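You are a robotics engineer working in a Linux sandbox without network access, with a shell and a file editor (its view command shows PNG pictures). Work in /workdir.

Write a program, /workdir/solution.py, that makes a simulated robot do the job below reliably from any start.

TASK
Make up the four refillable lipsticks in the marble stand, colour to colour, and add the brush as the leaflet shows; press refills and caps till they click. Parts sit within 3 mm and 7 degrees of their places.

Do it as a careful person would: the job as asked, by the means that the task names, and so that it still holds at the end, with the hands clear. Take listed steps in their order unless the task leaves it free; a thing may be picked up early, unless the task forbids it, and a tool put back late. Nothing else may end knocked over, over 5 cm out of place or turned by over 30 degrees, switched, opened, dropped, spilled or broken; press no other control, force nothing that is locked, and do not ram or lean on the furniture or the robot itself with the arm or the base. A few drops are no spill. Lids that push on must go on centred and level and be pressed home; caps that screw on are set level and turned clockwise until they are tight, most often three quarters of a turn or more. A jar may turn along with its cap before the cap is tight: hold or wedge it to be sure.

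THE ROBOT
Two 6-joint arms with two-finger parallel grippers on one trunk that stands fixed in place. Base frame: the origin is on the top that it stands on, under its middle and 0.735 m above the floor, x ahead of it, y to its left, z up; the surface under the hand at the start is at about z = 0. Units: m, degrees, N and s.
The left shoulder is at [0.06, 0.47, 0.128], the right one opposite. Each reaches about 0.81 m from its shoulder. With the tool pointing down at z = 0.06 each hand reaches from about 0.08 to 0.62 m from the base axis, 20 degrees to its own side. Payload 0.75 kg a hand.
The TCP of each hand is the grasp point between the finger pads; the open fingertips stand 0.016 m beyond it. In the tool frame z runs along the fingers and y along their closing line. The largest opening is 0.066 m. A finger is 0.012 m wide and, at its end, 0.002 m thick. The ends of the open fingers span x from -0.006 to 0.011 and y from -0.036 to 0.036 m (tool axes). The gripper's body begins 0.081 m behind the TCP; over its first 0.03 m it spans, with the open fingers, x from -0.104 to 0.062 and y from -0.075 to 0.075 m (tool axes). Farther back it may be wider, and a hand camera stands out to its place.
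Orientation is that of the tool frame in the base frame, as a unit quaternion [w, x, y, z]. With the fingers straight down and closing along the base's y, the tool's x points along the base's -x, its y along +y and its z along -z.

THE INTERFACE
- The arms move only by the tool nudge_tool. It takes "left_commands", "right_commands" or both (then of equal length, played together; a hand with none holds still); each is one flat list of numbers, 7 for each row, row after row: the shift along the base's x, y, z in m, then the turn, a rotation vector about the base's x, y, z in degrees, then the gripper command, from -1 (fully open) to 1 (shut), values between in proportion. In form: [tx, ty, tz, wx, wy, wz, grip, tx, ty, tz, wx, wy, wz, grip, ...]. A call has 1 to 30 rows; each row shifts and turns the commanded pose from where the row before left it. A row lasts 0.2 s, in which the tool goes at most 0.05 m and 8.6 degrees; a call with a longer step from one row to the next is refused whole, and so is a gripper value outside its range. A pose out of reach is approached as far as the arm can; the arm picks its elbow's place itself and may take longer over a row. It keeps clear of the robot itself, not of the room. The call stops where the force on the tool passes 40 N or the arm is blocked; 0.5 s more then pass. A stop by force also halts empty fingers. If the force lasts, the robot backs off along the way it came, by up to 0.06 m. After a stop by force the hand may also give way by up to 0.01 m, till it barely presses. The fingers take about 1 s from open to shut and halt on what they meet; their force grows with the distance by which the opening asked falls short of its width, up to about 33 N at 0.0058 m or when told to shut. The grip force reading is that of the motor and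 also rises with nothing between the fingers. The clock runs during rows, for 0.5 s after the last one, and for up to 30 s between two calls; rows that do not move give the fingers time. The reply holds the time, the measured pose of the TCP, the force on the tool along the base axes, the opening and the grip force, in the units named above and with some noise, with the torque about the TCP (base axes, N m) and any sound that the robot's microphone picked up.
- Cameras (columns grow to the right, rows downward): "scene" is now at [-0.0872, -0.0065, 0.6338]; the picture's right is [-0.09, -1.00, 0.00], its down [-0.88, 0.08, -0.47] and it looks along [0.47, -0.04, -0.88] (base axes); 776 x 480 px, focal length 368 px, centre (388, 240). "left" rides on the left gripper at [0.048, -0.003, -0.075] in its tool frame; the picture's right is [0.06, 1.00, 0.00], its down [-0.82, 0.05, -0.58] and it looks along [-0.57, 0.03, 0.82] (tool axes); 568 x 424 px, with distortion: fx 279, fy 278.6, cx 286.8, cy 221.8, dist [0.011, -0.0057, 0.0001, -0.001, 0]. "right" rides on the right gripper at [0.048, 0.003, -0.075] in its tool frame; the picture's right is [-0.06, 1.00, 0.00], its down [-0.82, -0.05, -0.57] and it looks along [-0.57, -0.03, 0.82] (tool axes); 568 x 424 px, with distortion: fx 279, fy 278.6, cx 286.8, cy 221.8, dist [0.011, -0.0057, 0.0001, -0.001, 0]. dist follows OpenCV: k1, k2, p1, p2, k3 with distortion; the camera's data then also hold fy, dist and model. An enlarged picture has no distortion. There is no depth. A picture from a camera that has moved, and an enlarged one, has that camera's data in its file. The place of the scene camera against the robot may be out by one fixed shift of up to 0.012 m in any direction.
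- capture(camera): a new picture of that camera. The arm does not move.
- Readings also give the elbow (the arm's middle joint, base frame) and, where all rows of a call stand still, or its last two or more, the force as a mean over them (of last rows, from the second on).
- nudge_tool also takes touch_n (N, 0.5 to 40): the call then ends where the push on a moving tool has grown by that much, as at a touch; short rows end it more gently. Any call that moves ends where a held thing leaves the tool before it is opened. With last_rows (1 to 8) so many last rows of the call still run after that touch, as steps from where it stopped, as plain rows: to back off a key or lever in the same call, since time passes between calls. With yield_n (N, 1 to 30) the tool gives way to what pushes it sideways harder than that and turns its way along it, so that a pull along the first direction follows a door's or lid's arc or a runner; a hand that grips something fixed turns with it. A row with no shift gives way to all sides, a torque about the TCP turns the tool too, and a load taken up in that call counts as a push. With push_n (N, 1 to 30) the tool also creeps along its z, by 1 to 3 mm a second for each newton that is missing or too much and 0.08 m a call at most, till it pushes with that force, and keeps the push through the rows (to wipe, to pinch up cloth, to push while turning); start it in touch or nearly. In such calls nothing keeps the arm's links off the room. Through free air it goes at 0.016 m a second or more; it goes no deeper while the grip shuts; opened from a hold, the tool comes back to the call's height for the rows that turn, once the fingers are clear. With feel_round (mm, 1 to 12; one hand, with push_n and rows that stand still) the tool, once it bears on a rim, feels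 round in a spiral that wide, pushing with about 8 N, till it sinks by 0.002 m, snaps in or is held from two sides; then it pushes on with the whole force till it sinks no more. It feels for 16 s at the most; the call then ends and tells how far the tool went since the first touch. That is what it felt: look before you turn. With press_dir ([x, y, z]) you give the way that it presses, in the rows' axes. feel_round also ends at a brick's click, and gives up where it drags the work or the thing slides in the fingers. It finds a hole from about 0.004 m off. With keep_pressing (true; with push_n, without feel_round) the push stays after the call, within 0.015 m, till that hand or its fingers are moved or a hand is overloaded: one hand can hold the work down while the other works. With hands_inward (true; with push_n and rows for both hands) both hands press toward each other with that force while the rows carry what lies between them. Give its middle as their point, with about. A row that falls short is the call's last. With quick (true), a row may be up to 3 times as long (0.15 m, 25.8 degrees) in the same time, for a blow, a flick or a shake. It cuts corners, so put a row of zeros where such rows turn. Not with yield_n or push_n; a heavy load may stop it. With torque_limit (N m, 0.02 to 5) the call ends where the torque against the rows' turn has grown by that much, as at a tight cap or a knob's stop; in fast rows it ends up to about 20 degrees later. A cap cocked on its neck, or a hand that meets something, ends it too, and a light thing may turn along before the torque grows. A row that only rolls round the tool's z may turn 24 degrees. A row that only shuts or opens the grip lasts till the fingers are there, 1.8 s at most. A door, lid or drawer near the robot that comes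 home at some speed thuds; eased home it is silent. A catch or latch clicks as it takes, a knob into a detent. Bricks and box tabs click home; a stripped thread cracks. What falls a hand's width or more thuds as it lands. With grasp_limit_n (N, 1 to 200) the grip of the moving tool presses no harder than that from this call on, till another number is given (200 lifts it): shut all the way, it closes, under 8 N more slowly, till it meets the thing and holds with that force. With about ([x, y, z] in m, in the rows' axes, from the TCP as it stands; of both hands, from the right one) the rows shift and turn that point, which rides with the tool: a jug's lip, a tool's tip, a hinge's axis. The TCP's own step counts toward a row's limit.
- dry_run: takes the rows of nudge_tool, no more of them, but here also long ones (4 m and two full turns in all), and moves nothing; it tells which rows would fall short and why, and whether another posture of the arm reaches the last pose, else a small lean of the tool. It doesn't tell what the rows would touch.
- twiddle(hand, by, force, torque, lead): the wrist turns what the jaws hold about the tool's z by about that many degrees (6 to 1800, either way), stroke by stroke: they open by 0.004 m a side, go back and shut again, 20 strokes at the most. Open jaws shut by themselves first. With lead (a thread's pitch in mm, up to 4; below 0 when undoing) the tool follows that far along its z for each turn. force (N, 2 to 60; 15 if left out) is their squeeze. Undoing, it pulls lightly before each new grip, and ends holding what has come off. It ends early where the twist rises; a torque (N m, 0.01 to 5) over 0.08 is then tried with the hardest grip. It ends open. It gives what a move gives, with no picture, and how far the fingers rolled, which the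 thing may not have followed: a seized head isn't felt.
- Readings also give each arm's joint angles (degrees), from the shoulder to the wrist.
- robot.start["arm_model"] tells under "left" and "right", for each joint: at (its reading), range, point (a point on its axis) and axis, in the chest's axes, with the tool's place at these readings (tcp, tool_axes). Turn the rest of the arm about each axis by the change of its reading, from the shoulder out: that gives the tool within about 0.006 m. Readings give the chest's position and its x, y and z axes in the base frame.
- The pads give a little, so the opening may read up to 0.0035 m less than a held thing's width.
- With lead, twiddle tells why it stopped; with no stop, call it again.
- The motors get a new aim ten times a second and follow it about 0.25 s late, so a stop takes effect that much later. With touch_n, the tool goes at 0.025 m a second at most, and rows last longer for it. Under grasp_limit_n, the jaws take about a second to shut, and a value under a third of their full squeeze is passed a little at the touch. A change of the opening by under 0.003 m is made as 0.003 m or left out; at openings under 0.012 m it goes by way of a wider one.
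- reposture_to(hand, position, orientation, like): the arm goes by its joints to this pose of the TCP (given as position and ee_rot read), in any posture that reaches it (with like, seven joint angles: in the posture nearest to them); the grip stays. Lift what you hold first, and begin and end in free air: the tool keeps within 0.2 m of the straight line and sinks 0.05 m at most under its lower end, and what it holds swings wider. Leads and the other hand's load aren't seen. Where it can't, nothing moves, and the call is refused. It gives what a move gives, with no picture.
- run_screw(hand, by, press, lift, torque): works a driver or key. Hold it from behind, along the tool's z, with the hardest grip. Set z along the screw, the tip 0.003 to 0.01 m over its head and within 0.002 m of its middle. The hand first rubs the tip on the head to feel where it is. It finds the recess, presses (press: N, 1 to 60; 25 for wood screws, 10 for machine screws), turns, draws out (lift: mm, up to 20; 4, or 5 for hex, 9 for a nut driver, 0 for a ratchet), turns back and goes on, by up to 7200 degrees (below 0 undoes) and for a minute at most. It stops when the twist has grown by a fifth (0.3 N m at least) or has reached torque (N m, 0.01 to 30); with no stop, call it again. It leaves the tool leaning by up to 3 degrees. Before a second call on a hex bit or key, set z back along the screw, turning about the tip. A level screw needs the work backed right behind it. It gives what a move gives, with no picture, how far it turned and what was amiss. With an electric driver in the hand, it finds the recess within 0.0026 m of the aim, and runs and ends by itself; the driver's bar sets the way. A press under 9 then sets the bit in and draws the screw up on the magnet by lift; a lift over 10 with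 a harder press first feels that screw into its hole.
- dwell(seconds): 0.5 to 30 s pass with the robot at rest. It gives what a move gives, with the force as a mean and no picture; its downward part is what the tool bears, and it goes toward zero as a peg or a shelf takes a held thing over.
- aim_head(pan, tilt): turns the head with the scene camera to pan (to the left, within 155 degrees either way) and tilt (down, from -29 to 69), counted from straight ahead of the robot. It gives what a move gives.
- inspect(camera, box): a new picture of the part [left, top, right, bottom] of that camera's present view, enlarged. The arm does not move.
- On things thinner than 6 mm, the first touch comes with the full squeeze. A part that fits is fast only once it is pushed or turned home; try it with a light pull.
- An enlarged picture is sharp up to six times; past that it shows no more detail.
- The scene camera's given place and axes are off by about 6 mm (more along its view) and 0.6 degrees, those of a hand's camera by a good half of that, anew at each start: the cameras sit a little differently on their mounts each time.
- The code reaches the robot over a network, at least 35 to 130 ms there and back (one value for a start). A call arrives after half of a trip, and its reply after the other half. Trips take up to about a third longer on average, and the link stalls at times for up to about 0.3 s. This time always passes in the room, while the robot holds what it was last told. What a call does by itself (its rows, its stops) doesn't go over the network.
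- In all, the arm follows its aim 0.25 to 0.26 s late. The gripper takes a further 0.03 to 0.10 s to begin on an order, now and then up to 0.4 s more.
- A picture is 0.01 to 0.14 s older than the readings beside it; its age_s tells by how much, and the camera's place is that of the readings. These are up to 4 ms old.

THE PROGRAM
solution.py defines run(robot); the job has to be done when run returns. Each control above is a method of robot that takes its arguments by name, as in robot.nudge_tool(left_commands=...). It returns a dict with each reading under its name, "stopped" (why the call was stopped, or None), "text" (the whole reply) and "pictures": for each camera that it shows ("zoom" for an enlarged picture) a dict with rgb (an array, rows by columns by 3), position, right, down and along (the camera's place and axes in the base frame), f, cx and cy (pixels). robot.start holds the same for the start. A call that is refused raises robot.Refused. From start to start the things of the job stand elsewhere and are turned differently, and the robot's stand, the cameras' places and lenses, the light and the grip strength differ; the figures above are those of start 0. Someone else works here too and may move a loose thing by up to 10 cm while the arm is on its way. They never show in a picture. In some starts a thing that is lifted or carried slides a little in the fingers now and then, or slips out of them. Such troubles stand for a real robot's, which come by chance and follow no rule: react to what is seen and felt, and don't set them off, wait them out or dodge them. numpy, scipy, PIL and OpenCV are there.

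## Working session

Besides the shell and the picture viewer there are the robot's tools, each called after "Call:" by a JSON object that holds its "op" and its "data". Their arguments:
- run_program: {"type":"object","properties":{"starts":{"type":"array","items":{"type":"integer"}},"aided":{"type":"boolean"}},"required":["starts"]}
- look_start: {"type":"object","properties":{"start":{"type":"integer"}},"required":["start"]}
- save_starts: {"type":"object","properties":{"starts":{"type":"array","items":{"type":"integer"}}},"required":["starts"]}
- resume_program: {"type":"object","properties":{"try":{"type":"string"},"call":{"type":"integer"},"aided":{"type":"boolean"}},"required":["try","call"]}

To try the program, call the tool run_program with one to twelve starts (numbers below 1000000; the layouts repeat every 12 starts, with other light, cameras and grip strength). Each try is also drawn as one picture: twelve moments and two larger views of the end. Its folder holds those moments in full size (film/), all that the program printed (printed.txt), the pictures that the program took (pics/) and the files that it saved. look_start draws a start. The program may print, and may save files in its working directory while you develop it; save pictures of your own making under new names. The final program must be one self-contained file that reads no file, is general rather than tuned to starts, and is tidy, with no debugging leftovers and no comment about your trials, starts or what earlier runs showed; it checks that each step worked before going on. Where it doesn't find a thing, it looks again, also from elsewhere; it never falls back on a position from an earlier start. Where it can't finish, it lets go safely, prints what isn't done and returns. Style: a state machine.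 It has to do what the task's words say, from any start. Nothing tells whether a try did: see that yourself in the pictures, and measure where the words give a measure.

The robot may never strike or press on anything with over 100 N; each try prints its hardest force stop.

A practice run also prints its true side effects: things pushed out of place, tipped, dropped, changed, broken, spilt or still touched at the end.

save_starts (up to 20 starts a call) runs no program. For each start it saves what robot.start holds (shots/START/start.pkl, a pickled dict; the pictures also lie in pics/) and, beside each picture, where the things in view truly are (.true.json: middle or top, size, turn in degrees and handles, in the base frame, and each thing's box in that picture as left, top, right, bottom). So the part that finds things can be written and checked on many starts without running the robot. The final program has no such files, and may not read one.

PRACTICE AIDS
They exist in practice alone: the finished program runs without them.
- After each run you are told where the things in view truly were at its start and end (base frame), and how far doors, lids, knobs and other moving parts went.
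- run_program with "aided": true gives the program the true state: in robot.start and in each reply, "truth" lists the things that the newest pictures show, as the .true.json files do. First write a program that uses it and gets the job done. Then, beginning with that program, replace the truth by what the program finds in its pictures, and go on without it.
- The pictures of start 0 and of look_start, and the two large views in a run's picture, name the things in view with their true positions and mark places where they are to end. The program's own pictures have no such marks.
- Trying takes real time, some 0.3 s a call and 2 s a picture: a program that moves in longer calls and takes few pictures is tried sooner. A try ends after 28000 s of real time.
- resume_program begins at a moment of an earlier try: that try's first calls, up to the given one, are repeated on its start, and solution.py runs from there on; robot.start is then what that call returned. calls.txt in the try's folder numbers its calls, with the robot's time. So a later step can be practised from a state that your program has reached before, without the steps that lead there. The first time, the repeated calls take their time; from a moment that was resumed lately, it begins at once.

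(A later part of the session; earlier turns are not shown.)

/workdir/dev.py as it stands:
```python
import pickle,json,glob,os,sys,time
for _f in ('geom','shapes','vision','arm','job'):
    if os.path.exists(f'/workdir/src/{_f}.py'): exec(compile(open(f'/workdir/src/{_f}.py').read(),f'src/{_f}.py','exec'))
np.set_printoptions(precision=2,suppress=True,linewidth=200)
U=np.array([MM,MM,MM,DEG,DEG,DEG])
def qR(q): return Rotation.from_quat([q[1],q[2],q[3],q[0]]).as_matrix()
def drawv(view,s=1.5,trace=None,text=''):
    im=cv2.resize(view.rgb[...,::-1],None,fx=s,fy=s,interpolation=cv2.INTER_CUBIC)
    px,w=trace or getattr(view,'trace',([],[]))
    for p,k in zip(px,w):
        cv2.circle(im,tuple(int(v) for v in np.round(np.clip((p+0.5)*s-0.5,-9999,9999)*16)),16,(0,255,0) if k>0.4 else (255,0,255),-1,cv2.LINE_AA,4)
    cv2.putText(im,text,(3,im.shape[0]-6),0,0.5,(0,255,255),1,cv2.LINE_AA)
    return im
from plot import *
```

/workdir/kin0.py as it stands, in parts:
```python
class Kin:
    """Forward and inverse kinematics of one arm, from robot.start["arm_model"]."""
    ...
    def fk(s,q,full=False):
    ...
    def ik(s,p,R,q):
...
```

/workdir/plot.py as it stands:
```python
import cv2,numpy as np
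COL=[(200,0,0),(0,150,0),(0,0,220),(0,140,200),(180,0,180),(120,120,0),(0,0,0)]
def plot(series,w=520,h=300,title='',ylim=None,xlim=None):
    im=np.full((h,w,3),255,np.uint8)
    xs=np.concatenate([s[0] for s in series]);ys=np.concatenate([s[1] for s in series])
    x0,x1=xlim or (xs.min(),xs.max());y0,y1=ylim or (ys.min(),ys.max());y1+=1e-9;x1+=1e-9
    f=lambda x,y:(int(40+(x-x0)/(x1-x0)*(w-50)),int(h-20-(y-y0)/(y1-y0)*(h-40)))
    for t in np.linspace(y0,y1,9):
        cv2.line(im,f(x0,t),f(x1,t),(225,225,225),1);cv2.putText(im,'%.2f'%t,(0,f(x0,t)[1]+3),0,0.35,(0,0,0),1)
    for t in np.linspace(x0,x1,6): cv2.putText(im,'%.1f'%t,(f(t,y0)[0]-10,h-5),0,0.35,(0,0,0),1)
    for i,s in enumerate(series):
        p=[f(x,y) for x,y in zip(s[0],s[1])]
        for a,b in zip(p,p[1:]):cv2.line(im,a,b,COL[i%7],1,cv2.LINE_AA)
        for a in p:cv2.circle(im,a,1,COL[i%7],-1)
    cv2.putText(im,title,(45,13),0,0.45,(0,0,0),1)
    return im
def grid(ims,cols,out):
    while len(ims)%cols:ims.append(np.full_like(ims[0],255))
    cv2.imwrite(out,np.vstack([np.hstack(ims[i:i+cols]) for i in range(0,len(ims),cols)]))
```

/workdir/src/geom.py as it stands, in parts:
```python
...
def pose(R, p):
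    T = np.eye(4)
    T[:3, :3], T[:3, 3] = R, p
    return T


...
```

```bash
cd /workdir && python3 an5.py > v/an5.txt; cat v/an5.txt | cut -c1-140; python3 - <<'E'
import pickle
st=pickle.load(open('shots/0/start.pkl','rb'))
print(st['arm_model'])
print(st['text'][:1500])
E
```

```text
given mount spread [0.33 0.4  0.15 0.04 0.05 0.06] [ 48.39  -3.5  -74.34]
0 left mount [ 1.7   2.05 -7.26  0.02  0.1  -0.11] 1.0 0.10732603073120117
   [79.6 27.3 76.6  0.2 76.7 79.4] [-7.83 -1.95  4.81 -2.84  3.64  1.36] 0.65 0.51s
   [75.5 14.2 98.6  0.2 67.6 75.5] [-9.6  -2.7   4.02 -2.83  2.54  2.08] 0.73 0.59s
   [79.4 49.7 37.9  0.2 92.3 79.3] [-5.44 -1.03  5.72 -3.3   4.18  0.03] 0.75 0.48s
   [79.4 25.7 60.   0.  94.3 79.4] [-9.02 -0.84  5.37 -3.04  3.98 -0.2 ] 0.75 0.74s
   [ 79.5  25.   77.7  -1.4  76.9 119.8] [-7.74 -1.55  4.24 -3.08  3.64  0.96] 0.71 0.78s
   [79.5 26.9 77.   0.8 77.6 38.8] [-8.04 -2.35  4.2  -2.72  3.51  1.47] 0.69 0.68s
   [ 78.6  27.3  75.9   1.2  77.7 -11.6] [-6.18 -2.33  4.97 -2.59  4.62  1.24] 0.81 0.43s
   [  78.5   27.5   75.3    1.7   78.8 -101.6] [-4.74 -2.46  4.77 -2.49  5.06  1.3 ] 0.76 0.79s
   [  68.6   33.4   72.1   32.1   88.4 -115.8] [-0.26 -6.26 11.25 -3.75  4.04  2.26] 0.84 0.65s
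   [ 71.8  -4.7 126.2  15.5  32.  -29.8] [-0.51  0.35  7.43 -2.66  2.11  2.98] 0.84 0.67s
   [65.5 36.  62.5 20.9 93.5 63.7] [-1.33 -4.11  8.56 -4.25  4.81  1.72] 0.76 0.70s
   [ 74.2   3.3 111.2  10.2  41.9  68.5] [-3.24 -1.15  7.66 -3.02  2.13  2.57] 0.72 0.79s
   [ 80.9  55.5  21.9  -3.5 121.2  79.2] [-6.07 -0.66  2.44 -2.9   4.48 -0.62] 0.70 0.75s
   [ 72.1 -11.8 116.    0.2  76.7 -18.4] [-12.75  -1.96   4.11  -3.01   3.69   1.27] 0.85 0.37s
given mount spread [0.53 0.74 0.27 0.05 0.04 0.05] [ 47.68   3.59 -73.35]
0 right mount [-0.45  0.97  0.8   0.33 -0.02  0.24] 1.0 0.10651516914367676
   [79.4 25.6 79.4 -0.9 75.9 79.6] [ 2.53 -1.57  0.19 -0.86 -0.67  3.7 ] 0.79 0.54s
   [79.7 47.7 41.9 -0.3 90.5 79.7] [ 1.89 -1.42  0.5  -0.65 -1.07  3.61] 0.88 0.54s
   [ 76.2  11.7 102.    0.   66.3  76. ] [ 2.73 -1.29  0.72 -1.25 -0.71  3.67] 0.86 0.49s
   [78.6 24.5 60.9  0.2 94.3 78.4] [ 2.76 -0.85  0.83 -1.   -0.51  3.52] 0.80 0.64s
   [78.7 26.1 76.7  0.7 76.8 39.4] [ 1.46 -1.3  -0.08 -1.08 -1.55  3.53] 0.76 0.50s
   [ 79.5  26.4  77.6  -0.4  76.6 118.8] [ 1.95 -1.16 -0.06 -1.04 -1.18  3.63] 0.74 0.57s
   [ 79.3  27.6  75.7   0.9  78.8 -10.7] [ 3.62 -1.73  0.4  -0.83 -0.17  3.53] 0.91 0.43s
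   [  78.7   27.6   75.6    1.3   78.3 -101.6] [ 4.09 -1.67  0.14 -0.6   0.04  3.71] 0.76 0.37s
   [  68.4   33.4   72.1   32.5   88.6 -115.9] [ 4.29 -2.1  -0.41  1.36  0.57  3.26] 0.89 0.44s
   [ 71.8  -4.9 126.2  14.4  31.8 -29.2] [ 2.82 -2.17 -0.71 -1.06 -1.31  3.5 ] 0.90 0.46s
   [65.3 36.  62.7 21.3 93.1 63.7] [ 4.03 -1.45 -0.53  0.57  0.87  3.58] 0.86 0.40s
   [ 74.4   3.4 111.1   9.8  42.   68.7] [ 1.64 -1.06 -0.54 -1.02 -2.06  3.62] 0.90 0.44s
   [ 80.9  56.3  21.2  -3.7 122.   79.9] [ 2.06 -0.95  1.23 -0.81  0.19  3.23] 0.81 0.33s
   [ 71.5 -11.5 115.    1.2  77.7 -19.1] [ 4.32 -2.61  2.26 -1.14 -0.14  3.73] 0.86 0.33s
given mount spread [0.34 0.49 0.13 0.06 0.05 0.04] [ 47.84  -3.75 -74.53]
5 left mount [ 0.7   0.3  -2.52  0.19  0.01 -0.07] 1.0 0.11522316932678223
   [79.7 26.9 77.4  0.1 76.1 79.5] [ 1.23  0.82  0.77  0.69 -1.5   1.1 ] 0.72 0.61s
   [75.6 14.3 98.7  0.2 67.6 75.2] [ 2.16  0.9   1.03  0.87 -1.17  0.88] 0.84 0.69s
   [79.4 49.2 38.3 -0.1 92.  79.4] [ 0.35  1.28  0.86  0.31 -1.75  1.29] 0.79 0.64s
   [79.5 26.  59.8 -0.1 94.3 79.5] [ 0.65  1.44  1.12  0.51 -1.51  1.38] 0.77 0.81s
   [ 79.5  25.5  77.3  -1.1  77.2 119.7] [ 0.92  0.68  0.41  0.71 -2.17  1.11] 0.81 0.72s
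   [78.9 26.6 76.5  1.3 78.  38.5] [ 0.53  0.85  0.15  1.07 -2.12  1.15] 0.81 0.87s
   [ 78.8  26.8  76.5   1.1  77.1 -11.6] [ 2.51  1.4   0.58  0.87 -0.51  1.05] 0.87 0.56s
   [  78.6   27.2   76.     1.1   78.3 -101.5] [ 3.81  1.33  0.57  1.05 -0.19  1.  ] 0.79 0.48s
   [  68.6   33.4   72.2   32.    88.6 -115.5] [ 2.94  1.91 -2.13  2.43  0.43 -0.17] 0.83 0.47s
   [ 71.6  -4.7 126.4  15.1  31.3 -29.8] [1.08 2.07 0.43 1.22 0.45 0.17] 0.86 0.45s
   [65.5 36.4 61.7 21.3 93.6 64. ] [ 2.69  2.3  -1.28  1.36  0.01  0.85] 0.78 0.51s
   [ 74.1   3.6 111.2   9.7  42.   68.3] [-0.07  0.67 -0.38  0.81 -0.64  0.61] 0.86 0.53s
   [ 81.   56.7  20.1  -3.4 122.4  80. ] [ 0.22  0.94  1.22  0.64 -2.19  1.59] 0.72 0.53s
   [ 71.6 -11.8 115.6   1.2  77.4 -19.2] [ 4.03  3.89  4.9   1.61 -0.83  0.93] 0.87 0.26s
given mount spread [0.61 0.67 0.22 0.05 0.05 0.03] [ 48.73   3.84 -73.18]
5 right mount [ 0.63 -1.02 -0.14  0.3   0.04 -0.22] 0.9876543209876543 0.07188749313354492
   [79.5 25.7 78.4 -0.9 77.  79.7] [ 2.31 -0.01 -0.41 -0.98 -2.45  1.43] 0.72 0.42s
   [79.7 48.1 41.2 -0.4 91.1 80. ] [ 1.53 -0.43  0.25 -0.63 -2.48  1.02] 0.78 0.41s
   [ 75.8  12.  101.5   0.3  66.7  75.4] [ 2.09 -0.16 -0.59 -1.12 -2.8   1.73] 0.72 0.50s
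   [78.7 24.  61.4  0.2 94.  78.6] [ 1.15 -0.07 -0.22 -1.1  -2.55  0.71] 0.76 0.64s
   [78.8 26.1 76.8  0.9 76.8 38.9] [ 1.71 -0.83 -1.01 -0.81 -2.81  1.39] 0.71 0.47s
   [ 79.4  26.9  77.2  -0.5  77.3 118.9] [ 1.91 -0.26 -0.76 -0.79 -3.16  1.54] 0.76 0.45s
   [ 79.2  28.   74.8   1.4  79.3 -11.2] [ 2.81 -0.05 -0.41 -1.36 -2.03  1.36] 0.84 0.37s
   [  78.7   28.    74.7    1.2   78.8 -101.5] [ 4.69 -0.04 -0.7  -1.41 -1.08  1.35] 0.71 0.46s
   [  68.4   33.3   72.1   32.    89.  -115.6] [ 2.37 -2.3  -4.29 -1.09 -1.06  1.52] 0.88 0.51s
   [ 71.8  -4.9 126.4  14.9  31.8 -29.7] [-1.34 -0.43 -2.27 -1.32 -2.35  2.15] 0.82 0.55s
   [65.4 36.4 61.9 21.1 93.8 64.2] [ 2.81 -1.06 -3.22 -1.58 -0.97  1.43] 0.76 0.46s
   [ 74.2   3.5 110.8  10.1  42.2  68.3] [-0.42 -0.2  -1.76 -1.22 -2.43  1.88] 0.67 0.49s
   [ 81.1  55.   23.7  -3.7 120.8  79.3] [ 0.35 -0.3   0.49 -0.74 -2.54  0.36] 0.78 0.61s
   [ 71.1 -11.4 115.2   1.6  77.4 -19.5] [ 3.36 -2.4   2.9  -1.88 -2.05  1.37] 0.82 0.30s
given mount spread [0.39 0.36 0.16 0.04 0.09 0.05] [ 47.23  -2.99 -74.44]
8 left mount [ 2.24 -1.17  1.93 -0.16 -0.32  0.06] 1.0 0.12781834602355957
   [79.6 27.2 77.   0.3 76.4 79.3] [ 0.34  1.28 -0.46  0.25 -1.74 -0.83] 0.74 0.69s
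   [75.4 14.  99.1  0.2 67.3 75.5] [ 0.77  1.15  0.08  0.44 -1.4  -0.84] 0.81 0.75s
   [79.6 49.7 37.4 -0.1 92.4 79.6] [ 0.04  1.24  0.42  0.   -1.2  -0.77] 0.78 0.60s
   [79.6 26.5 58.9  0.  95.2 79.6] [-0.98  1.53  0.34  0.16 -1.43 -0.73] 0.80 0.92s
   [ 79.6  25.4  77.7  -1.1  76.8 119.6] [ 0.06  1.13 -0.73  0.38 -1.9  -0.76] 0.86 0.69s
   [78.5 26.6 76.5  1.6 77.9 38.3] [ 0.17  1.51 -0.19  0.29 -1.45 -0.82] 0.69 0.79s
   [ 78.5  26.9  76.1   0.8  77.5 -11.5] [-0.02  1.61 -0.68  0.   -1.57 -0.9 ] 0.87 0.61s
   [  78.5   27.4   75.7    1.    78.3 -101.2] [ 2.78  1.14  0.33  0.93  0.36 -0.91] 0.83 0.59s
   [  68.9   33.4   72.3   32.3   88.3 -116.3] [ 5.36  2.23  6.57  2.6  -0.92 -2.42] 0.84 0.64s
   [ 71.5  -4.7 126.5  16.2  31.4 -30.5] [-0.44  2.28 -0.57  0.41 -0.96 -1.13] 0.86 0.53s
   [65.4 36.3 62.1 21.  93.4 64.1] [ 2.05  0.8  -0.81  0.6   0.29 -0.86] 0.82 0.45s
   [ 74.4   3.4 111.3  10.4  41.8  68. ] [-0.8   1.4  -0.83  0.22 -1.58 -1.06] 0.83 0.67s
   [ 80.7  56.5  20.6  -3.3 122.2  79.6] [-0.7   1.16  0.2   0.23 -1.54 -0.64] 0.83 0.58s
   [ 71.7 -12.  115.6   0.8  77.3 -18.8] [ 0.8   3.63  1.76  0.44 -0.86 -0.84] 0.86 0.29s
given mount spread [0.53 0.51 0.22 0.07 0.07 0.06] [ 48.72   2.49 -73.25]
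8 right mount [-6.45 -1.04  4.68  0.17 -0.16  0.2 ] 0.9726027397260274 0.07221579551696777
   [79.3 25.5 79.5 -0.7 75.8 79.5] [-8.33 11.7  -1.89  1.76 -3.44  0.77] 0.69 0.40s
   [79.7 47.3 42.7 -0.2 90.3 79.7] [-8.41 11.35 -0.48  2.33 -2.47  0.48] 0.67 0.38s
   [ 75.5  11.9 101.7   0.6  66.3  75.1] [-7.77 11.02  0.36  1.73 -2.96  0.95] 0.62 0.39s
   [78.8 24.2 61.3 -0.1 94.3 78.8] [-8.82 11.86  0.27  2.06 -2.64  0.35] 0.79 0.52s
   [78.9 26.3 76.6  0.8 76.9 39.1] [-8.64 11.05 -0.94  2.28 -3.03  0.83] 0.79 0.48s
   [ 79.5  27.   76.7  -0.6  77.4 118.8] [-7.94 11.18 -0.38  2.25 -2.59  1.01] 0.67 0.49s
   [ 78.9  27.8  75.2   1.1  79.2 -10.8] [-7.85 10.71 -0.58  2.32 -2.54  0.81] 0.85 0.34s
   [  78.7   28.1   74.8    1.2   78.5 -101.9] [-5.67 10.59  0.16  2.68 -0.89  0.68] 0.80 0.37s
   [  68.5   33.4   72.    32.    89.  -115.4] [ 0.79 28.94 -2.39 -3.77 -0.24  2.83] 0.91 0.34s
   [ 72.3  -4.8 126.3  14.4  31.4 -28.8] [-6.95  8.68  4.7   1.95 -2.22  0.71] 0.87 0.56s
   [65.3 36.3 61.9 21.  93.8 64.2] [-4.25  8.56 -3.85  1.88 -1.77 -0.28] 0.78 0.33s
   [ 74.5   3.4 111.1  10.3  41.8  68.2] [-8.61  9.7   3.13  1.97 -3.04  0.62] 0.75 0.43s
   [ 81.   54.7  24.3  -3.9 120.4  79.5] [-9.5  11.11 -3.68  2.08 -2.76  0.4 ] 0.77 0.54s
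   [ 71.5 -11.2 114.9   1.   77.7 -19.2] [-5.05  9.39  1.85  1.88 -2.24  0.66] 0.87 0.29s
{'left': {'at': [53.52, 25.16, 0.0, 56.91, 0.01, 99.29, 53.2], 'range': [[-175.0, 175.0], [-104.0, 70.0], [0.0, 0.0], [2.0, 178.0], [-175.0, 175.0], [-105.0, 126.0], [-175.0, 175.0]], 'point': [[0.06, 0.47, -0.048], [0.06, 0.47, 0.0], [0.06, 0.47, 0.0], [0.1679, 0.3241, 0.2463], [0.2856, 0.1648, 0.2739], [0.3445, 0.0852, 0.2877], [0.343, 0.0872, 0.1829]], 'axis': [[0.0, 0.0, -1.0], [0.8041, 0.5945, 0.0], [0.0, 0.0, 0.0], [0.8041, 0.5945, 0.0], [-0.5888, 0.7964, -0.138], [0.8041, 0.5945, -0.0002], [0.0143, -0.019, 0.9997]], 'slides': [False, False, False, False, False, False, False], 'tcp': [0.3417, 0.089, 0.088], 'tool_axes': [[-0.9999, 0.0048, 0.0136], [0.0051, 0.9998, 0.0189], [-0.0135, 0.019, -0.9997]]}, 'right': {'at': [50.09, 6.85, 0.0, 72.65, 0.0, 101.57, 49.81], 'range': [[-175.0, 175.0], [-104.0, 70.0], [0.0, 0.0], [2.0, 178.0], [-175.0, 175.0], [-105.0, 126.0], [-175.0, 175.0]], 'point': [[0.06, -0.47, -0.048], [0.06, -0.47, 0.0], [0.06, -0.47, 0.0], [0.1209, -0.3972, 0.2908], [0.2471, -0.2463, 0.3272], [0.3101, -0.1709, 0.3455], [0.3089, -0.1724, 0.2407]], 'axis': [[0.0, 0.0, 1.0], [-0.7671, 0.6416, 0.0], [0.0, 0.0, 0.0], [-0.7671, 0.6416, 0.0], [0.6308, 0.7542, 0.1822], [-0.7671, 0.6416, 0.0], [-0.012, -0.0143, -0.9998]], 'slides': [False, False, False, False, False, False, False], 'tcp': [0.3078, -0.1738, 0.1457], 'tool_axes': [[-0.9999, -0.0041, 0.0112], [-0.0043, 0.9999, -0.0143], [-0.0112, -0.0143, -0.9998]]}}
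clock: 0.0
left_position: [0.3417, 0.0891, 0.2161]
left_ee_rot: [-0.007, 0.003, 1.0, 0.01]
left_force: [-0.4, 0.8, 0.4]
left_torque: [0.03, -0.01, 0.02]
left_finger_gap: 0.0659
left_gripper_force: 0.0
left_joint angles: [53.5, 25.2, 0.0, 56.9, 0.0, 99.3, 53.2]
left_elbow: [0.168, 0.324, 0.3741]
right_position: [0.3079, -0.1738, 0.2737]
right_ee_rot: [-0.005, -0.002, 1.0, -0.007]
right_force: [-0.3, -0.9, -0.1]
right_torque: [-0.03, -0.02, 0.01]
right_finger_gap: 0.0659
right_gripper_force: 0.2
right_joint angles: [50.1, 6.9, 0.0, 72.6, 0.0, 101.6, 49.8]
right_elbow: [0.121, -0.3967, 0.419]
chest position: [-0.0001, 0.0001, 0.1282]
chest axes: [[1.0, 0.0, 0.0], [0.0, 1.0, 0.0], [0.0, 0.0, 1.0]]
head pan, tilt: [-5.1, 61.8]
```

```bash
cd /workdir && cat > an6.py <<'E'
from dev import *
from scipy.spatial.transform import Rotation as Rot
exec(open('kin0.py').read())
D=pickle.load(open('hid.pkl','rb'))
def torques(K,q):
    p,R,J,P,A=K.fk(q,True)
    masses=[(1,0.8,0.35*P[1]+0.65*P[2]),(2,0.73,0.5*P[2]+0.5*P[4]),(4,0.12,0.5*P[4]+0.5*P[5]),(5,0.7,p+R@np.array([0.005,0,-0.11]))]
    return np.array([sum(np.cross(c-P[j],-9.81*m*Z)@A[j] for k,m,c in masses if k>=j) for j in range(6)])
for s in (0,5,8):
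    st=pickle.load(open(f'shots/{s}/start.pkl','rb'))
    for n in('left','right'):
        K=Kin(st['arm_model'][n],np.array(st['chest position']))
        es=[e for e in D if e[0]==s and e[1]==n]
        if (s,n)==(8,'right'): del es[8]
        Ts=[pose(qR(e[2][n+'_ee_rot']),e[2][n+'_position']) for e in es]
        qs=[K.ik(T[:3,3],T[:3,:3],np.radians(np.array(e[2][n+'_joint angles'])[K.use])) for e,T in zip(es,Ts)]
        tau=np.array([torques(K,q) for q in qs])
        dq=np.array([K.ik(e[3][:3,3],e[3][:3,:3],q)-q for e,q in zip(es,qs)])/DEG
        print(s,n)
        for q,t,d in zip(qs,tau,dq): print('  ',np.round(q/DEG),t,d)
E
python3 an6.py
```

```text
0 left
   [80. 27. 77.  0. 77. 79.] [ 0.    7.24  3.37 -0.03 -0.01  0.  ] [-0.74 -1.61  1.82  4.26 -2.29 -0.5 ]
   [75. 14. 99.  0. 68. 76.] [ 0.    5.88  3.2  -0.03 -0.01  0.  ] [-0.14 -1.53  1.49  3.46 -2.08  0.53]
   [79. 50. 38.  0. 92. 79.] [ 0.    8.91  3.48 -0.04 -0.01 -0.  ] [-1.11 -3.23  5.14  4.76 -4.29 -1.15]
   [79. 26. 60. -0. 94. 79.] [ 0.    7.2   3.47 -0.03 -0.01  0.  ] [-0.79 -2.02  2.35  4.5  -2.52 -0.76]
   [ 79.  25.  78.  -1.  77. 120.] [ 0.    7.1   3.42 -0.01  0.02 -0.  ] [-0.79 -1.78  2.11  4.29 -2.65 -0.82]
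   [79. 27. 77.  1. 78. 39.] [ 0.    7.17  3.34 -0.03 -0.04  0.  ] [-0.66 -1.45  1.67  4.11 -2.21 -0.3 ]
   [ 79.  27.  76.   1.  78. -12.] [ 0.    7.23  3.35 -0.01 -0.05 -0.  ] [-1.32 -1.14  1.11  5.21 -1.46 -1.36]
   [  78.   28.   75.    2.   79. -102.] [ 0.    7.27  3.39  0.01 -0.01 -0.  ] [-1.66 -0.89  0.81  5.61 -1.13 -1.69]
   [  69.   33.   72.   32.   88. -116.] [ 0.    7.6   3.24 -0.32 -0.15  0.  ] [-1.51 -1.    1.29  5.24 -1.46 -1.82]
   [ 72.  -5. 126.  16.  32. -30.] [ 0.    3.97  3.25 -0.07  0.26  0.  ] [-0.65 -1.67  1.24  3.54 -1.51  0.13]
   [66. 36. 62. 21. 93. 64.] [ 0.    7.86  3.3  -0.27 -0.15  0.  ] [-1.92 -1.17  1.85  5.98 -1.78 -2.04]
   [ 74.   3. 111.  10.  42.  68.] [ 0.    5.    3.44 -0.1   0.25 -0.01] [-0.29 -1.65  1.48  3.08 -2.28  0.64]
   [ 81.  56.  22.  -4. 121.  79.] [ 0.    8.89  3.18  0.   -0.22  0.01] [-0.96 -4.76  8.25  4.84 -5.62 -0.57]
   [ 72. -12. 116.   0.  77. -18.] [ 0.    3.28  3.34  0.01 -0.04 -0.  ] [-0.56 -1.72  1.    4.59 -0.97 -0.43]
0 right
   [79. 26. 79. -1. 76. 80.] [ 0.    7.08  3.35 -0.02 -0.02  0.  ] [ 0.04  0.22 -0.37 -0.91  0.79 -3.45]
   [80. 48. 42. -0. 91. 80.] [ 0.    8.8   3.48 -0.03 -0.01  0.  ] [ 0.21  0.12 -0.3  -1.19  0.58 -3.42]
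   [ 76.  12. 102.   0.  66.  76.] [ 0.    5.61  3.18 -0.03 -0.01 -0.  ] [ 0.09  0.45 -0.79 -1.1   1.35 -3.15]
   [79. 24. 61.  0. 94. 78.] [ 0.    7.09  3.47 -0.04 -0.   -0.  ] [-0.05  0.7  -1.28 -0.7   1.45 -3.63]
   [79. 26. 77.  1. 77. 39.] [ 0.    7.15  3.38 -0.03 -0.02 -0.  ] [ 0.52  0.33 -0.52 -1.77  0.94 -2.63]
   [ 79.  26.  78.  -0.  76. 119.] [ 0.    7.18  3.39 -0.03  0.01  0.  ] [ 0.33  0.37 -0.57 -1.43  0.96 -2.97]
   [ 79.  28.  76.   1.  79. -11.] [ 0.    7.23  3.33 -0.01 -0.06 -0.  ] [-0.26  0.36 -0.66 -0.51  1.13 -3.67]
   [  79.   28.   76.    1.   78. -102.] [ 0.    7.27  3.38  0.02 -0.01 -0.  ] [-0.43  0.31 -0.52 -0.23  0.9  -4.07]
   [  68.   33.   72.   33.   89. -116.] [ 0.    7.6   3.23 -0.33 -0.16  0.  ] [-0.6   0.67 -0.86  0.02  1.42 -3.83]
   [ 72.  -5. 126.  14.  32. -29.] [ 0.    3.95  3.26 -0.07  0.26  0.  ] [-0.79  0.31 -0.57  0.39  1.54 -4.71]
   [65. 36. 63. 21. 93. 64.] [ 0.    7.86  3.3  -0.27 -0.15  0.  ] [-0.54  1.13 -1.66  0.14  1.9  -3.8 ]
   [ 74.   3. 111.  10.  42.  69.] [ 0.    5.01  3.44 -0.1   0.25 -0.01] [ 0.05  0.3  -0.58 -1.16  1.06 -3.22]
   [ 81.  56.  21.  -4. 122.  80.] [ 0.    8.91  3.17  0.   -0.23  0.01] [ 0.14  1.87 -3.73 -1.31  2.47 -3.8 ]
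   [ 71. -12. 115.   1.  78. -19.] [ 0.    3.31  3.34 -0.   -0.05 -0.  ] [-0.55  0.42 -0.84 -0.65  1.52 -4.11]
5 left
   [80. 27. 77.  0. 76. 79.] [ 0.    7.2   3.37 -0.03 -0.01  0.  ] [ 0.5   0.14 -0.37 -1.63  0.66  1.99]
   [76. 14. 99.  0. 68. 75.] [ 0.    5.87  3.19 -0.03 -0.02  0.  ] [ 0.33  0.21 -0.51 -1.43  0.86  1.75]
   [79. 49. 38. -0. 92. 79.] [ 0.    8.89  3.48 -0.03 -0.   -0.  ] [ 0.57 -0.45  0.71 -1.79 -0.24  1.8 ]
   [79. 26. 60. -0. 94. 80.] [ 0.    7.22  3.47 -0.03 -0.01  0.  ] [ 0.54 -0.09 -0.06 -1.57  0.4   1.8 ]
   [ 79.  25.  77.  -1.  77. 120.] [ 0.    7.13  3.42 -0.02  0.02 -0.  ] [ 0.82  0.14 -0.25 -2.31  0.52  2.43]
   [79. 27. 77.  1. 78. 38.] [ 0.    7.17  3.35 -0.03 -0.04 -0.  ] [ 0.85  0.31 -0.52 -2.27  0.87  2.52]
   [ 79.  27.  77.   1.  77. -12.] [ 0.    7.18  3.36 -0.   -0.04 -0.  ] [-0.05  0.32 -0.64 -0.68  1.06  1.16]
   [  79.   27.   76.    1.   78. -101.] [ 0.    7.25  3.38  0.02 -0.01 -0.  ] [-0.33  0.56 -1.01 -0.38  1.43  0.78]
   [  69.   33.   72.   32.   88. -115.] [ 0.    7.59  3.23 -0.32 -0.15  0.  ] [-0.21  1.54 -2.08 -0.58  2.64  1.35]
   [ 72.  -5. 126.  15.  31. -30.] [ 0.    3.96  3.25 -0.07  0.26  0.  ] [-0.3   0.13 -0.7  -0.61  1.83  0.67]
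   [65. 36. 62. 21. 94. 64.] [ 0.    7.9   3.31 -0.27 -0.15  0.  ] [-0.24  0.51 -0.62 -0.39  1.01  1.12]
   [ 74.   4. 111.  10.  42.  68.] [ 0.    5.01  3.43 -0.1   0.25 -0.01] [ 0.55  0.12 -0.31 -1.94  0.57  2.25]
   [ 81.  57.  20.  -3. 122.  80.] [ 0.    8.92  3.17 -0.   -0.23  0.01] [ 0.52  0.64 -1.35 -1.76  1.11  1.72]
   [ 72. -12. 116.   1.  77. -19.] [ 0.    3.27  3.34 -0.   -0.04 -0.  ] [-0.12  0.16 -1.1  -1.31  2.2   1.13]
5 right
   [80. 26. 78. -1. 77. 80.] [ 0.    7.09  3.37 -0.02 -0.02  0.  ] [ 0.82  0.45 -0.58 -2.66  0.67  0.01]
   [80. 48. 41. -0. 91. 80.] [ 0.    8.82  3.48 -0.03 -0.01  0.  ] [ 0.75  0.16 -0.3  -2.56  0.33 -0.32]
   [ 76.  12. 101.   0.  67.  75.] [ 0.    5.64  3.19 -0.03 -0.01  0.  ] [ 1.21  0.35 -0.33 -3.24  0.42  0.76]
   [79. 24. 61.  0. 94. 79.] [ 0.    7.07  3.48 -0.04 -0.   -0.  ] [ 1.    0.53 -0.76 -2.72  0.84  0.04]
   [79. 26. 77.  1. 77. 39.] [ 0.    7.14  3.38 -0.03 -0.02 -0.  ] [ 0.99  0.13  0.   -2.99  0.14  0.26]
   [ 79.  27.  77.  -0.  77. 119.] [ 0.    7.21  3.38 -0.02  0.    0.  ] [ 1.14  0.19 -0.09 -3.34  0.14  0.41]
   [ 79.  28.  75.   1.  79. -11.] [ 0.    7.27  3.34 -0.01 -0.06 -0.  ] [ 0.62  0.82 -1.25 -2.31  1.41 -0.24]
   [  79.   28.   75.    1.   79. -102.] [ 0.    7.32  3.39  0.02 -0.01 -0.  ] [ 0.02  1.07 -1.63 -1.41  1.74 -1.  ]
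   [  68.   33.   72.   32.   89. -116.] [ 0.    7.59  3.23 -0.32 -0.16 -0.  ] [ 0.24  0.81 -0.97 -1.68  1.12 -0.33]
   [ 72.  -5. 126.  15.  32. -30.] [ 0.    3.94  3.26 -0.07  0.26  0.  ] [ 1.16  0.34 -0.31 -3.78  0.38  1.19]
   [65. 36. 62. 21. 94. 64.] [ 0.    7.89  3.3  -0.27 -0.15  0.  ] [ 0.32  1.34 -1.96 -1.7   1.85 -0.26]
   [ 74.   4. 111.  10.  42.  68.] [ 0.    5.02  3.44 -0.1   0.25 -0.01] [ 1.01  0.37 -0.45 -3.21  0.58  0.58]
   [ 81.  55.  23.  -4. 121.  79.] [ 0.    8.87  3.19  0.   -0.23  0.01] [ 0.86  0.63 -1.11 -2.74  0.83 -0.13]
   [ 71. -11. 115.   2.  77. -19.] [ 0.    3.33  3.34 -0.01 -0.05 -0.  ] [ 0.99  0.39 -0.95 -2.6   1.7   0.24]
8 left
   [80. 27. 77.  0. 76. 79.] [ 0.    7.23  3.37 -0.04 -0.01  0.  ] [ 0.67 -0.26  0.53 -1.81 -0.33  0.29]
   [75. 14. 99.  0. 67. 75.] [ 0.    5.84  3.19 -0.03 -0.01  0.  ] [ 0.58 -0.12  0.17 -1.59  0.03  0.36]
   [80. 50. 38. -0. 92. 80.] [ 0.    8.91  3.48 -0.03 -0.   -0.  ] [ 0.39 -0.82  1.47 -1.18 -0.88 -0.42]
   [80. 26. 59. -0. 95. 80.] [ 0.    7.26  3.46 -0.03 -0.01  0.  ] [ 0.68 -0.5   0.77 -1.44 -0.36 -0.16]
   [ 80.  25.  78.  -1.  77. 120.] [ 0.    7.12  3.41 -0.02  0.02 -0.  ] [ 0.78 -0.16  0.45 -1.99 -0.22  0.48]
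   [79. 27. 77.  2. 78. 38.] [ 0.    7.17  3.36 -0.04 -0.04 -0.  ] [ 0.57 -0.27  0.47 -1.52 -0.2   0.09]
   [ 78.  27.  76.   1.  77. -12.] [ 0.    7.19  3.36 -0.   -0.04 -0.  ] [ 0.61 -0.5   0.95 -1.58 -0.76  0.07]
   [  79.   27.   76.    1.   78. -101.] [ 0.    7.26  3.39  0.02 -0.01 -0.  ] [-0.41  0.59 -1.02  0.12  1.44 -1.32]
   [  69.   33.   72.   32.   88. -116.] [ 0.    7.59  3.23 -0.32 -0.15  0.  ] [ 0.14  1.74 -4.65 -2.28  5.2   1.08]
   [ 72.  -5. 126.  16.  31. -30.] [ 0.    3.95  3.25 -0.07  0.26  0.  ] [ 0.21 -0.27  0.29 -1.02  0.13 -0.4 ]
   [65. 36. 62. 21. 93. 64.] [ 0.    7.88  3.3  -0.27 -0.15  0.  ] [-0.18  0.84 -1.23 -0.18  1.35 -0.59]
   [ 74.   3. 111.  10.  42.  68.] [ 0.    5.    3.43 -0.1   0.25 -0.01] [ 0.64 -0.27  0.45 -1.86 -0.43  0.33]
   [ 81.  56.  21.  -3. 122.  80.] [ 0.    8.91  3.17 -0.   -0.23  0.01] [ 0.63 -1.37  2.7  -1.66 -1.37 -0.27]
   [ 72. -12. 115.   1.  77. -19.] [ 0.    3.27  3.35  0.   -0.04 -0.  ] [ 0.3  -0.58  0.22 -0.99  0.51 -0.31]
8 right
   [79. 26. 79. -1. 76. 80.] [ 0.    7.08  3.35 -0.03 -0.02  0.  ] [ 2.53  0.52 -0.39 -3.24 -2.33  2.69]
   [80. 47. 43. -0. 90. 80.] [ 0.    8.78  3.48 -0.03 -0.01  0.  ] [ 1.76  0.13 -0.09 -2.08 -2.71  1.34]
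   [ 75.  12. 102.   1.  66.  75.] [ 0.    5.64  3.19 -0.04 -0.01 -0.  ] [ 2.7   0.11 -0.17 -2.8  -2.27  2.89]
   [79. 24. 61. -0. 94. 79.] [ 0.    7.07  3.47 -0.03 -0.   -0.  ] [ 2.22  0.35 -0.53 -2.28 -2.27  1.74]
   [79. 26. 77.  1. 77. 39.] [ 0.    7.16  3.37 -0.03 -0.02 -0.  ] [ 2.32  0.    0.25 -2.73 -3.01  2.14]
   [ 79.  27.  77.  -1.  77. 119.] [ 0.    7.24  3.39 -0.02  0.    0.  ] [ 2.06  0.11 -0.05 -2.27 -2.65  1.67]
   [ 79.  28.  75.   1.  79. -11.] [ 0.    7.25  3.34 -0.01 -0.06 -0.  ] [ 2.   -0.05  0.16 -2.12 -2.85  1.67]
   [  79.   28.   75.    1.   79. -102.] [ 0.    7.32  3.39  0.02 -0.01 -0.  ] [ 1.04 -0.08  0.1  -0.37 -2.83  0.39]
   [ 72.  -5. 126.  14.  31. -29.] [ 0.    3.96  3.26 -0.07  0.27  0.  ] [ 2.51 -0.28  0.07 -3.55 -2.75  3.62]
   [65. 36. 62. 21. 94. 64.] [ 0.    7.89  3.3  -0.27 -0.15  0.  ] [ 1.09 -0.45  1.05 -0.61 -3.36  0.3 ]
   [ 74.   3. 111.  10.  42.  68.] [ 0.    5.01  3.44 -0.1   0.25 -0.01] [ 2.87 -0.14  0.19 -4.45 -3.11  4.11]
   [ 81.  55.  25.  -4. 120.  80.] [ 0.    8.86  3.19  0.01 -0.23  0.01] [ 1.94  0.98 -1.59 -2.02 -1.74  1.37]
   [ 71. -11. 115.   1.  78. -19.] [ 0.    3.35  3.34 -0.   -0.05 -0.  ] [ 2.58 -0.29 -0.08 -1.62 -2.1   2.3 ]
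```

```bash
cd /workdir && cat > an7.py <<'E'
from dev import *
from scipy.spatial.transform import Rotation as Rot
exec(open('kin0.py').read())
for s in (0,5,8):
    st=pickle.load(open(f'shots/{s}/start.pkl','rb'));n='left'
    K=Kin(st['arm_model'][n],np.array(st['chest position']))
    log=[e for e in pickle.load(open(f'runs/007_start{s}/log.pkl','rb')) if e[0]=='move' and e[1]==n]
    p=np.array(st[n+'_position']);R=qR(st[n+'_ee_rot']);out=[]
    for e in log:
        for row in e[2]:
            p=p+row[:3];R=rot(row[3:6]*DEG)@R
        r=e[4];q=K.ik(np.array(r[n+'_position']),qR(r[n+'_ee_rot']),np.radians(np.array(r[n+'_joint angles'])[K.use]))
        c=K.ik(p,R,q);J=K.fk(q,True)[2]
        out.append(np.r_[(c-q),J.T@np.r_[r[n+'_force'],r[n+'_torque']]])
    out=np.array(out)
    for a,b in((2,68),(70,136)):
        o=out[a:b]
        print(s,'kp',[round(np.polyfit(o[:,j],o[:,6+j],1)[0],1) for j in range(6)],'corr',np.array([np.corrcoef(o[:,j],o[:,6+j])[0,1] for j in range(6)]))
        print('   lag min',o[:,:6].min(0)/DEG,'max',o[:,:6].max(0)/DEG,'tau',o[:,6:].min(0),o[:,6:].max(0))
    print(out[136::2,:6][:14]/DEG)
E
python3 an7.py
```

```text
0 kp [np.float64(-17.0), np.float64(20.0), np.float64(-163.5), np.float64(-23.7), np.float64(123.4), np.float64(-9.3)] corr [-0.34  0.52 -0.89 -0.63  0.47 -0.56]
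   lag min [-0.77 -0.62 -1.85  0.2  -0.18 -0.87] max [ 0.15  1.25 -0.15  1.15  0.83 -0.09] tau [-0.63 -0.97 -2.34 -0.32 -1.63 -0.1 ] [0.79 1.17 2.58 0.43 1.52 0.1 ]
0 kp [np.float64(-18.7), np.float64(25.7), np.float64(-139.8), np.float64(-34.1), np.float64(121.3), np.float64(-4.7)] corr [-0.58  0.6  -0.96 -0.7   0.74 -0.32]
   lag min [-1.11  0.78 -0.69  0.2  -1.4  -1.36] max [-0.07  2.    0.67  1.21 -0.58 -0.49] tau [-0.51 -0.43 -1.83 -0.47 -1.   -0.11] [0.44 0.68 1.94 0.43 0.91 0.14]
[[-0.62  0.8  -1.29  0.73  0.32 -0.72]
 [-0.55 -0.42  0.3   0.64 -0.4  -0.97]
 [ 0.12  0.15 -0.63  0.42  0.01 -0.03]
 [-0.12 -0.86  0.15  0.51  0.37 -0.25]
 [-0.34  0.19  0.35  1.63 -0.77 -1.01]
 [-0.26  0.99 -1.63 -0.21  0.62 -0.  ]
 [ 0.23  0.02 -0.17 -1.29 -0.91  0.72]
 [ 0.01 -1.16  1.89 -0.71 -3.62 -0.18]
 [-0.23 -0.94  1.64  0.13 -2.86 -1.34]
 [ 1.09 -0.16  0.74 -3.31 -1.89  3.27]
 [-0.67  1.34 -2.05  0.63  1.1  -0.37]
 [-0.28  0.28 -0.44  0.99  0.23 -1.66]
 [-0.1   1.92 -2.45  0.5   1.69 -0.21]
 [ 0.43 -0.2   1.28 -1.46 -1.58  0.76]]
5 kp [np.float64(-26.3), np.float64(16.4), np.float64(-183.0), np.float64(-20.8), np.float64(110.8), np.float64(-9.6)] corr [-0.57  0.48 -0.87 -0.49  0.4  -0.82]
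   lag min [-0.68 -0.2  -2.41 -0.06  0.17 -0.96] max [ 0.22  1.66 -0.87  0.77  1.17 -0.01] tau [-0.5  -0.92 -2.1  -0.27 -1.64 -0.09] [0.55 1.04 2.28 0.32 1.32 0.13]
5 kp [np.float64(-18.4), np.float64(22.7), np.float64(-157.9), np.float64(-41.5), np.float64(111.5), np.float64(-9.3)] corr [-0.59  0.62 -0.95 -0.69  0.58 -0.71]
   lag min [-1.11  1.23 -0.93 -0.05 -1.4  -1.43] max [-0.13  2.4   0.29  0.79 -0.64 -0.47] tau [-0.31 -0.43 -1.47 -0.36 -0.84 -0.1 ] [0.38 0.57 1.8  0.41 0.81 0.09]
[[ -0.66   1.41  -2.34   0.42   1.06  -1.03]
 [ -0.63   0.1   -0.76   0.23   0.17  -0.77]
 [  0.01   2.17  -4.36   0.35   2.06  -0.14]
 [ -0.33  -0.1   -1.23   0.48   1.11  -0.56]
 [ -0.54   0.35  -0.51   1.32  -0.26  -1.1 ]
 [ -0.08   1.28  -1.82  -0.57   0.51  -0.07]
 [  0.19   0.65  -0.64  -1.44  -0.72   0.56]
 [ -0.14  -0.56   1.21  -0.48  -3.49  -0.33]
 [ -0.37  -0.27   0.77   0.57  -2.81  -1.57]
 [  1.21   0.4    0.13  -2.8   -1.96   2.91]
 [ -0.31   1.53  -2.44   0.13   1.16  -0.16]
 [  0.24   0.22  -0.68   0.37   0.14  -0.34]
 [  0.16   5.25 -10.26  -0.07   5.17  -0.9 ]
 [  0.41  -0.19   1.13  -1.32  -1.89   0.44]]
8 kp [np.float64(-28.8), np.float64(15.1), np.float64(-189.5), np.float64(-21.5), np.float64(72.7), np.float64(-10.4)] corr [-0.52  0.52 -0.83 -0.56  0.26 -0.57]
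   lag min [-0.76 -0.77 -1.68  0.27 -0.18 -0.84] max [ 0.13  1.11 -0.35  1.12  0.66 -0.07] tau [-0.49 -0.45 -2.22 -0.31 -1.55 -0.1 ] [0.76 0.94 2.01 0.4  1.29 0.09]
8 kp [np.float64(-20.4), np.float64(28.9), np.float64(-153.0), np.float64(-42.4), np.float64(123.2), np.float64(-9.5)] corr [-0.62  0.79 -0.95 -0.76  0.65 -0.66]
   lag min [-1.25  0.87 -0.85  0.3  -1.26 -1.67] max [-0.31  2.03  0.4   1.2  -0.58 -0.64] tau [-0.41 -0.41 -1.67 -0.44 -0.89 -0.11] [0.27 0.57 1.85 0.35 0.74 0.1 ]
[[-0.69  0.79 -1.55  0.63  0.46 -0.65]
 [-0.57 -0.13 -0.65  0.55  0.12 -0.71]
 [-0.13  1.38 -3.06  0.71  1.49 -0.14]
 [-0.61 -0.95  0.06  0.8   0.25 -0.7 ]
 [-0.78 -0.45  0.47  1.25 -1.05 -1.  ]
 [-0.17  1.   -1.58 -0.33  0.76 -0.24]
 [ 0.49  0.34 -0.17 -1.19 -0.72  0.44]
 [ 0.39 -1.1   1.98 -0.45 -3.53 -0.3 ]
 [-0.19 -0.86  1.59  0.19 -2.62 -1.09]
 [ 1.17 -0.2   0.56 -3.07 -1.48  3.5 ]
 [-0.5   0.72 -1.18  0.84  0.67 -0.29]
 [-0.2  -0.33 -0.2   0.96  0.38 -1.05]
 [ 0.13  0.72 -1.63  0.32  1.12 -0.27]
 [ 0.34 -0.5   0.92 -0.97 -1.12  0.37]]
```

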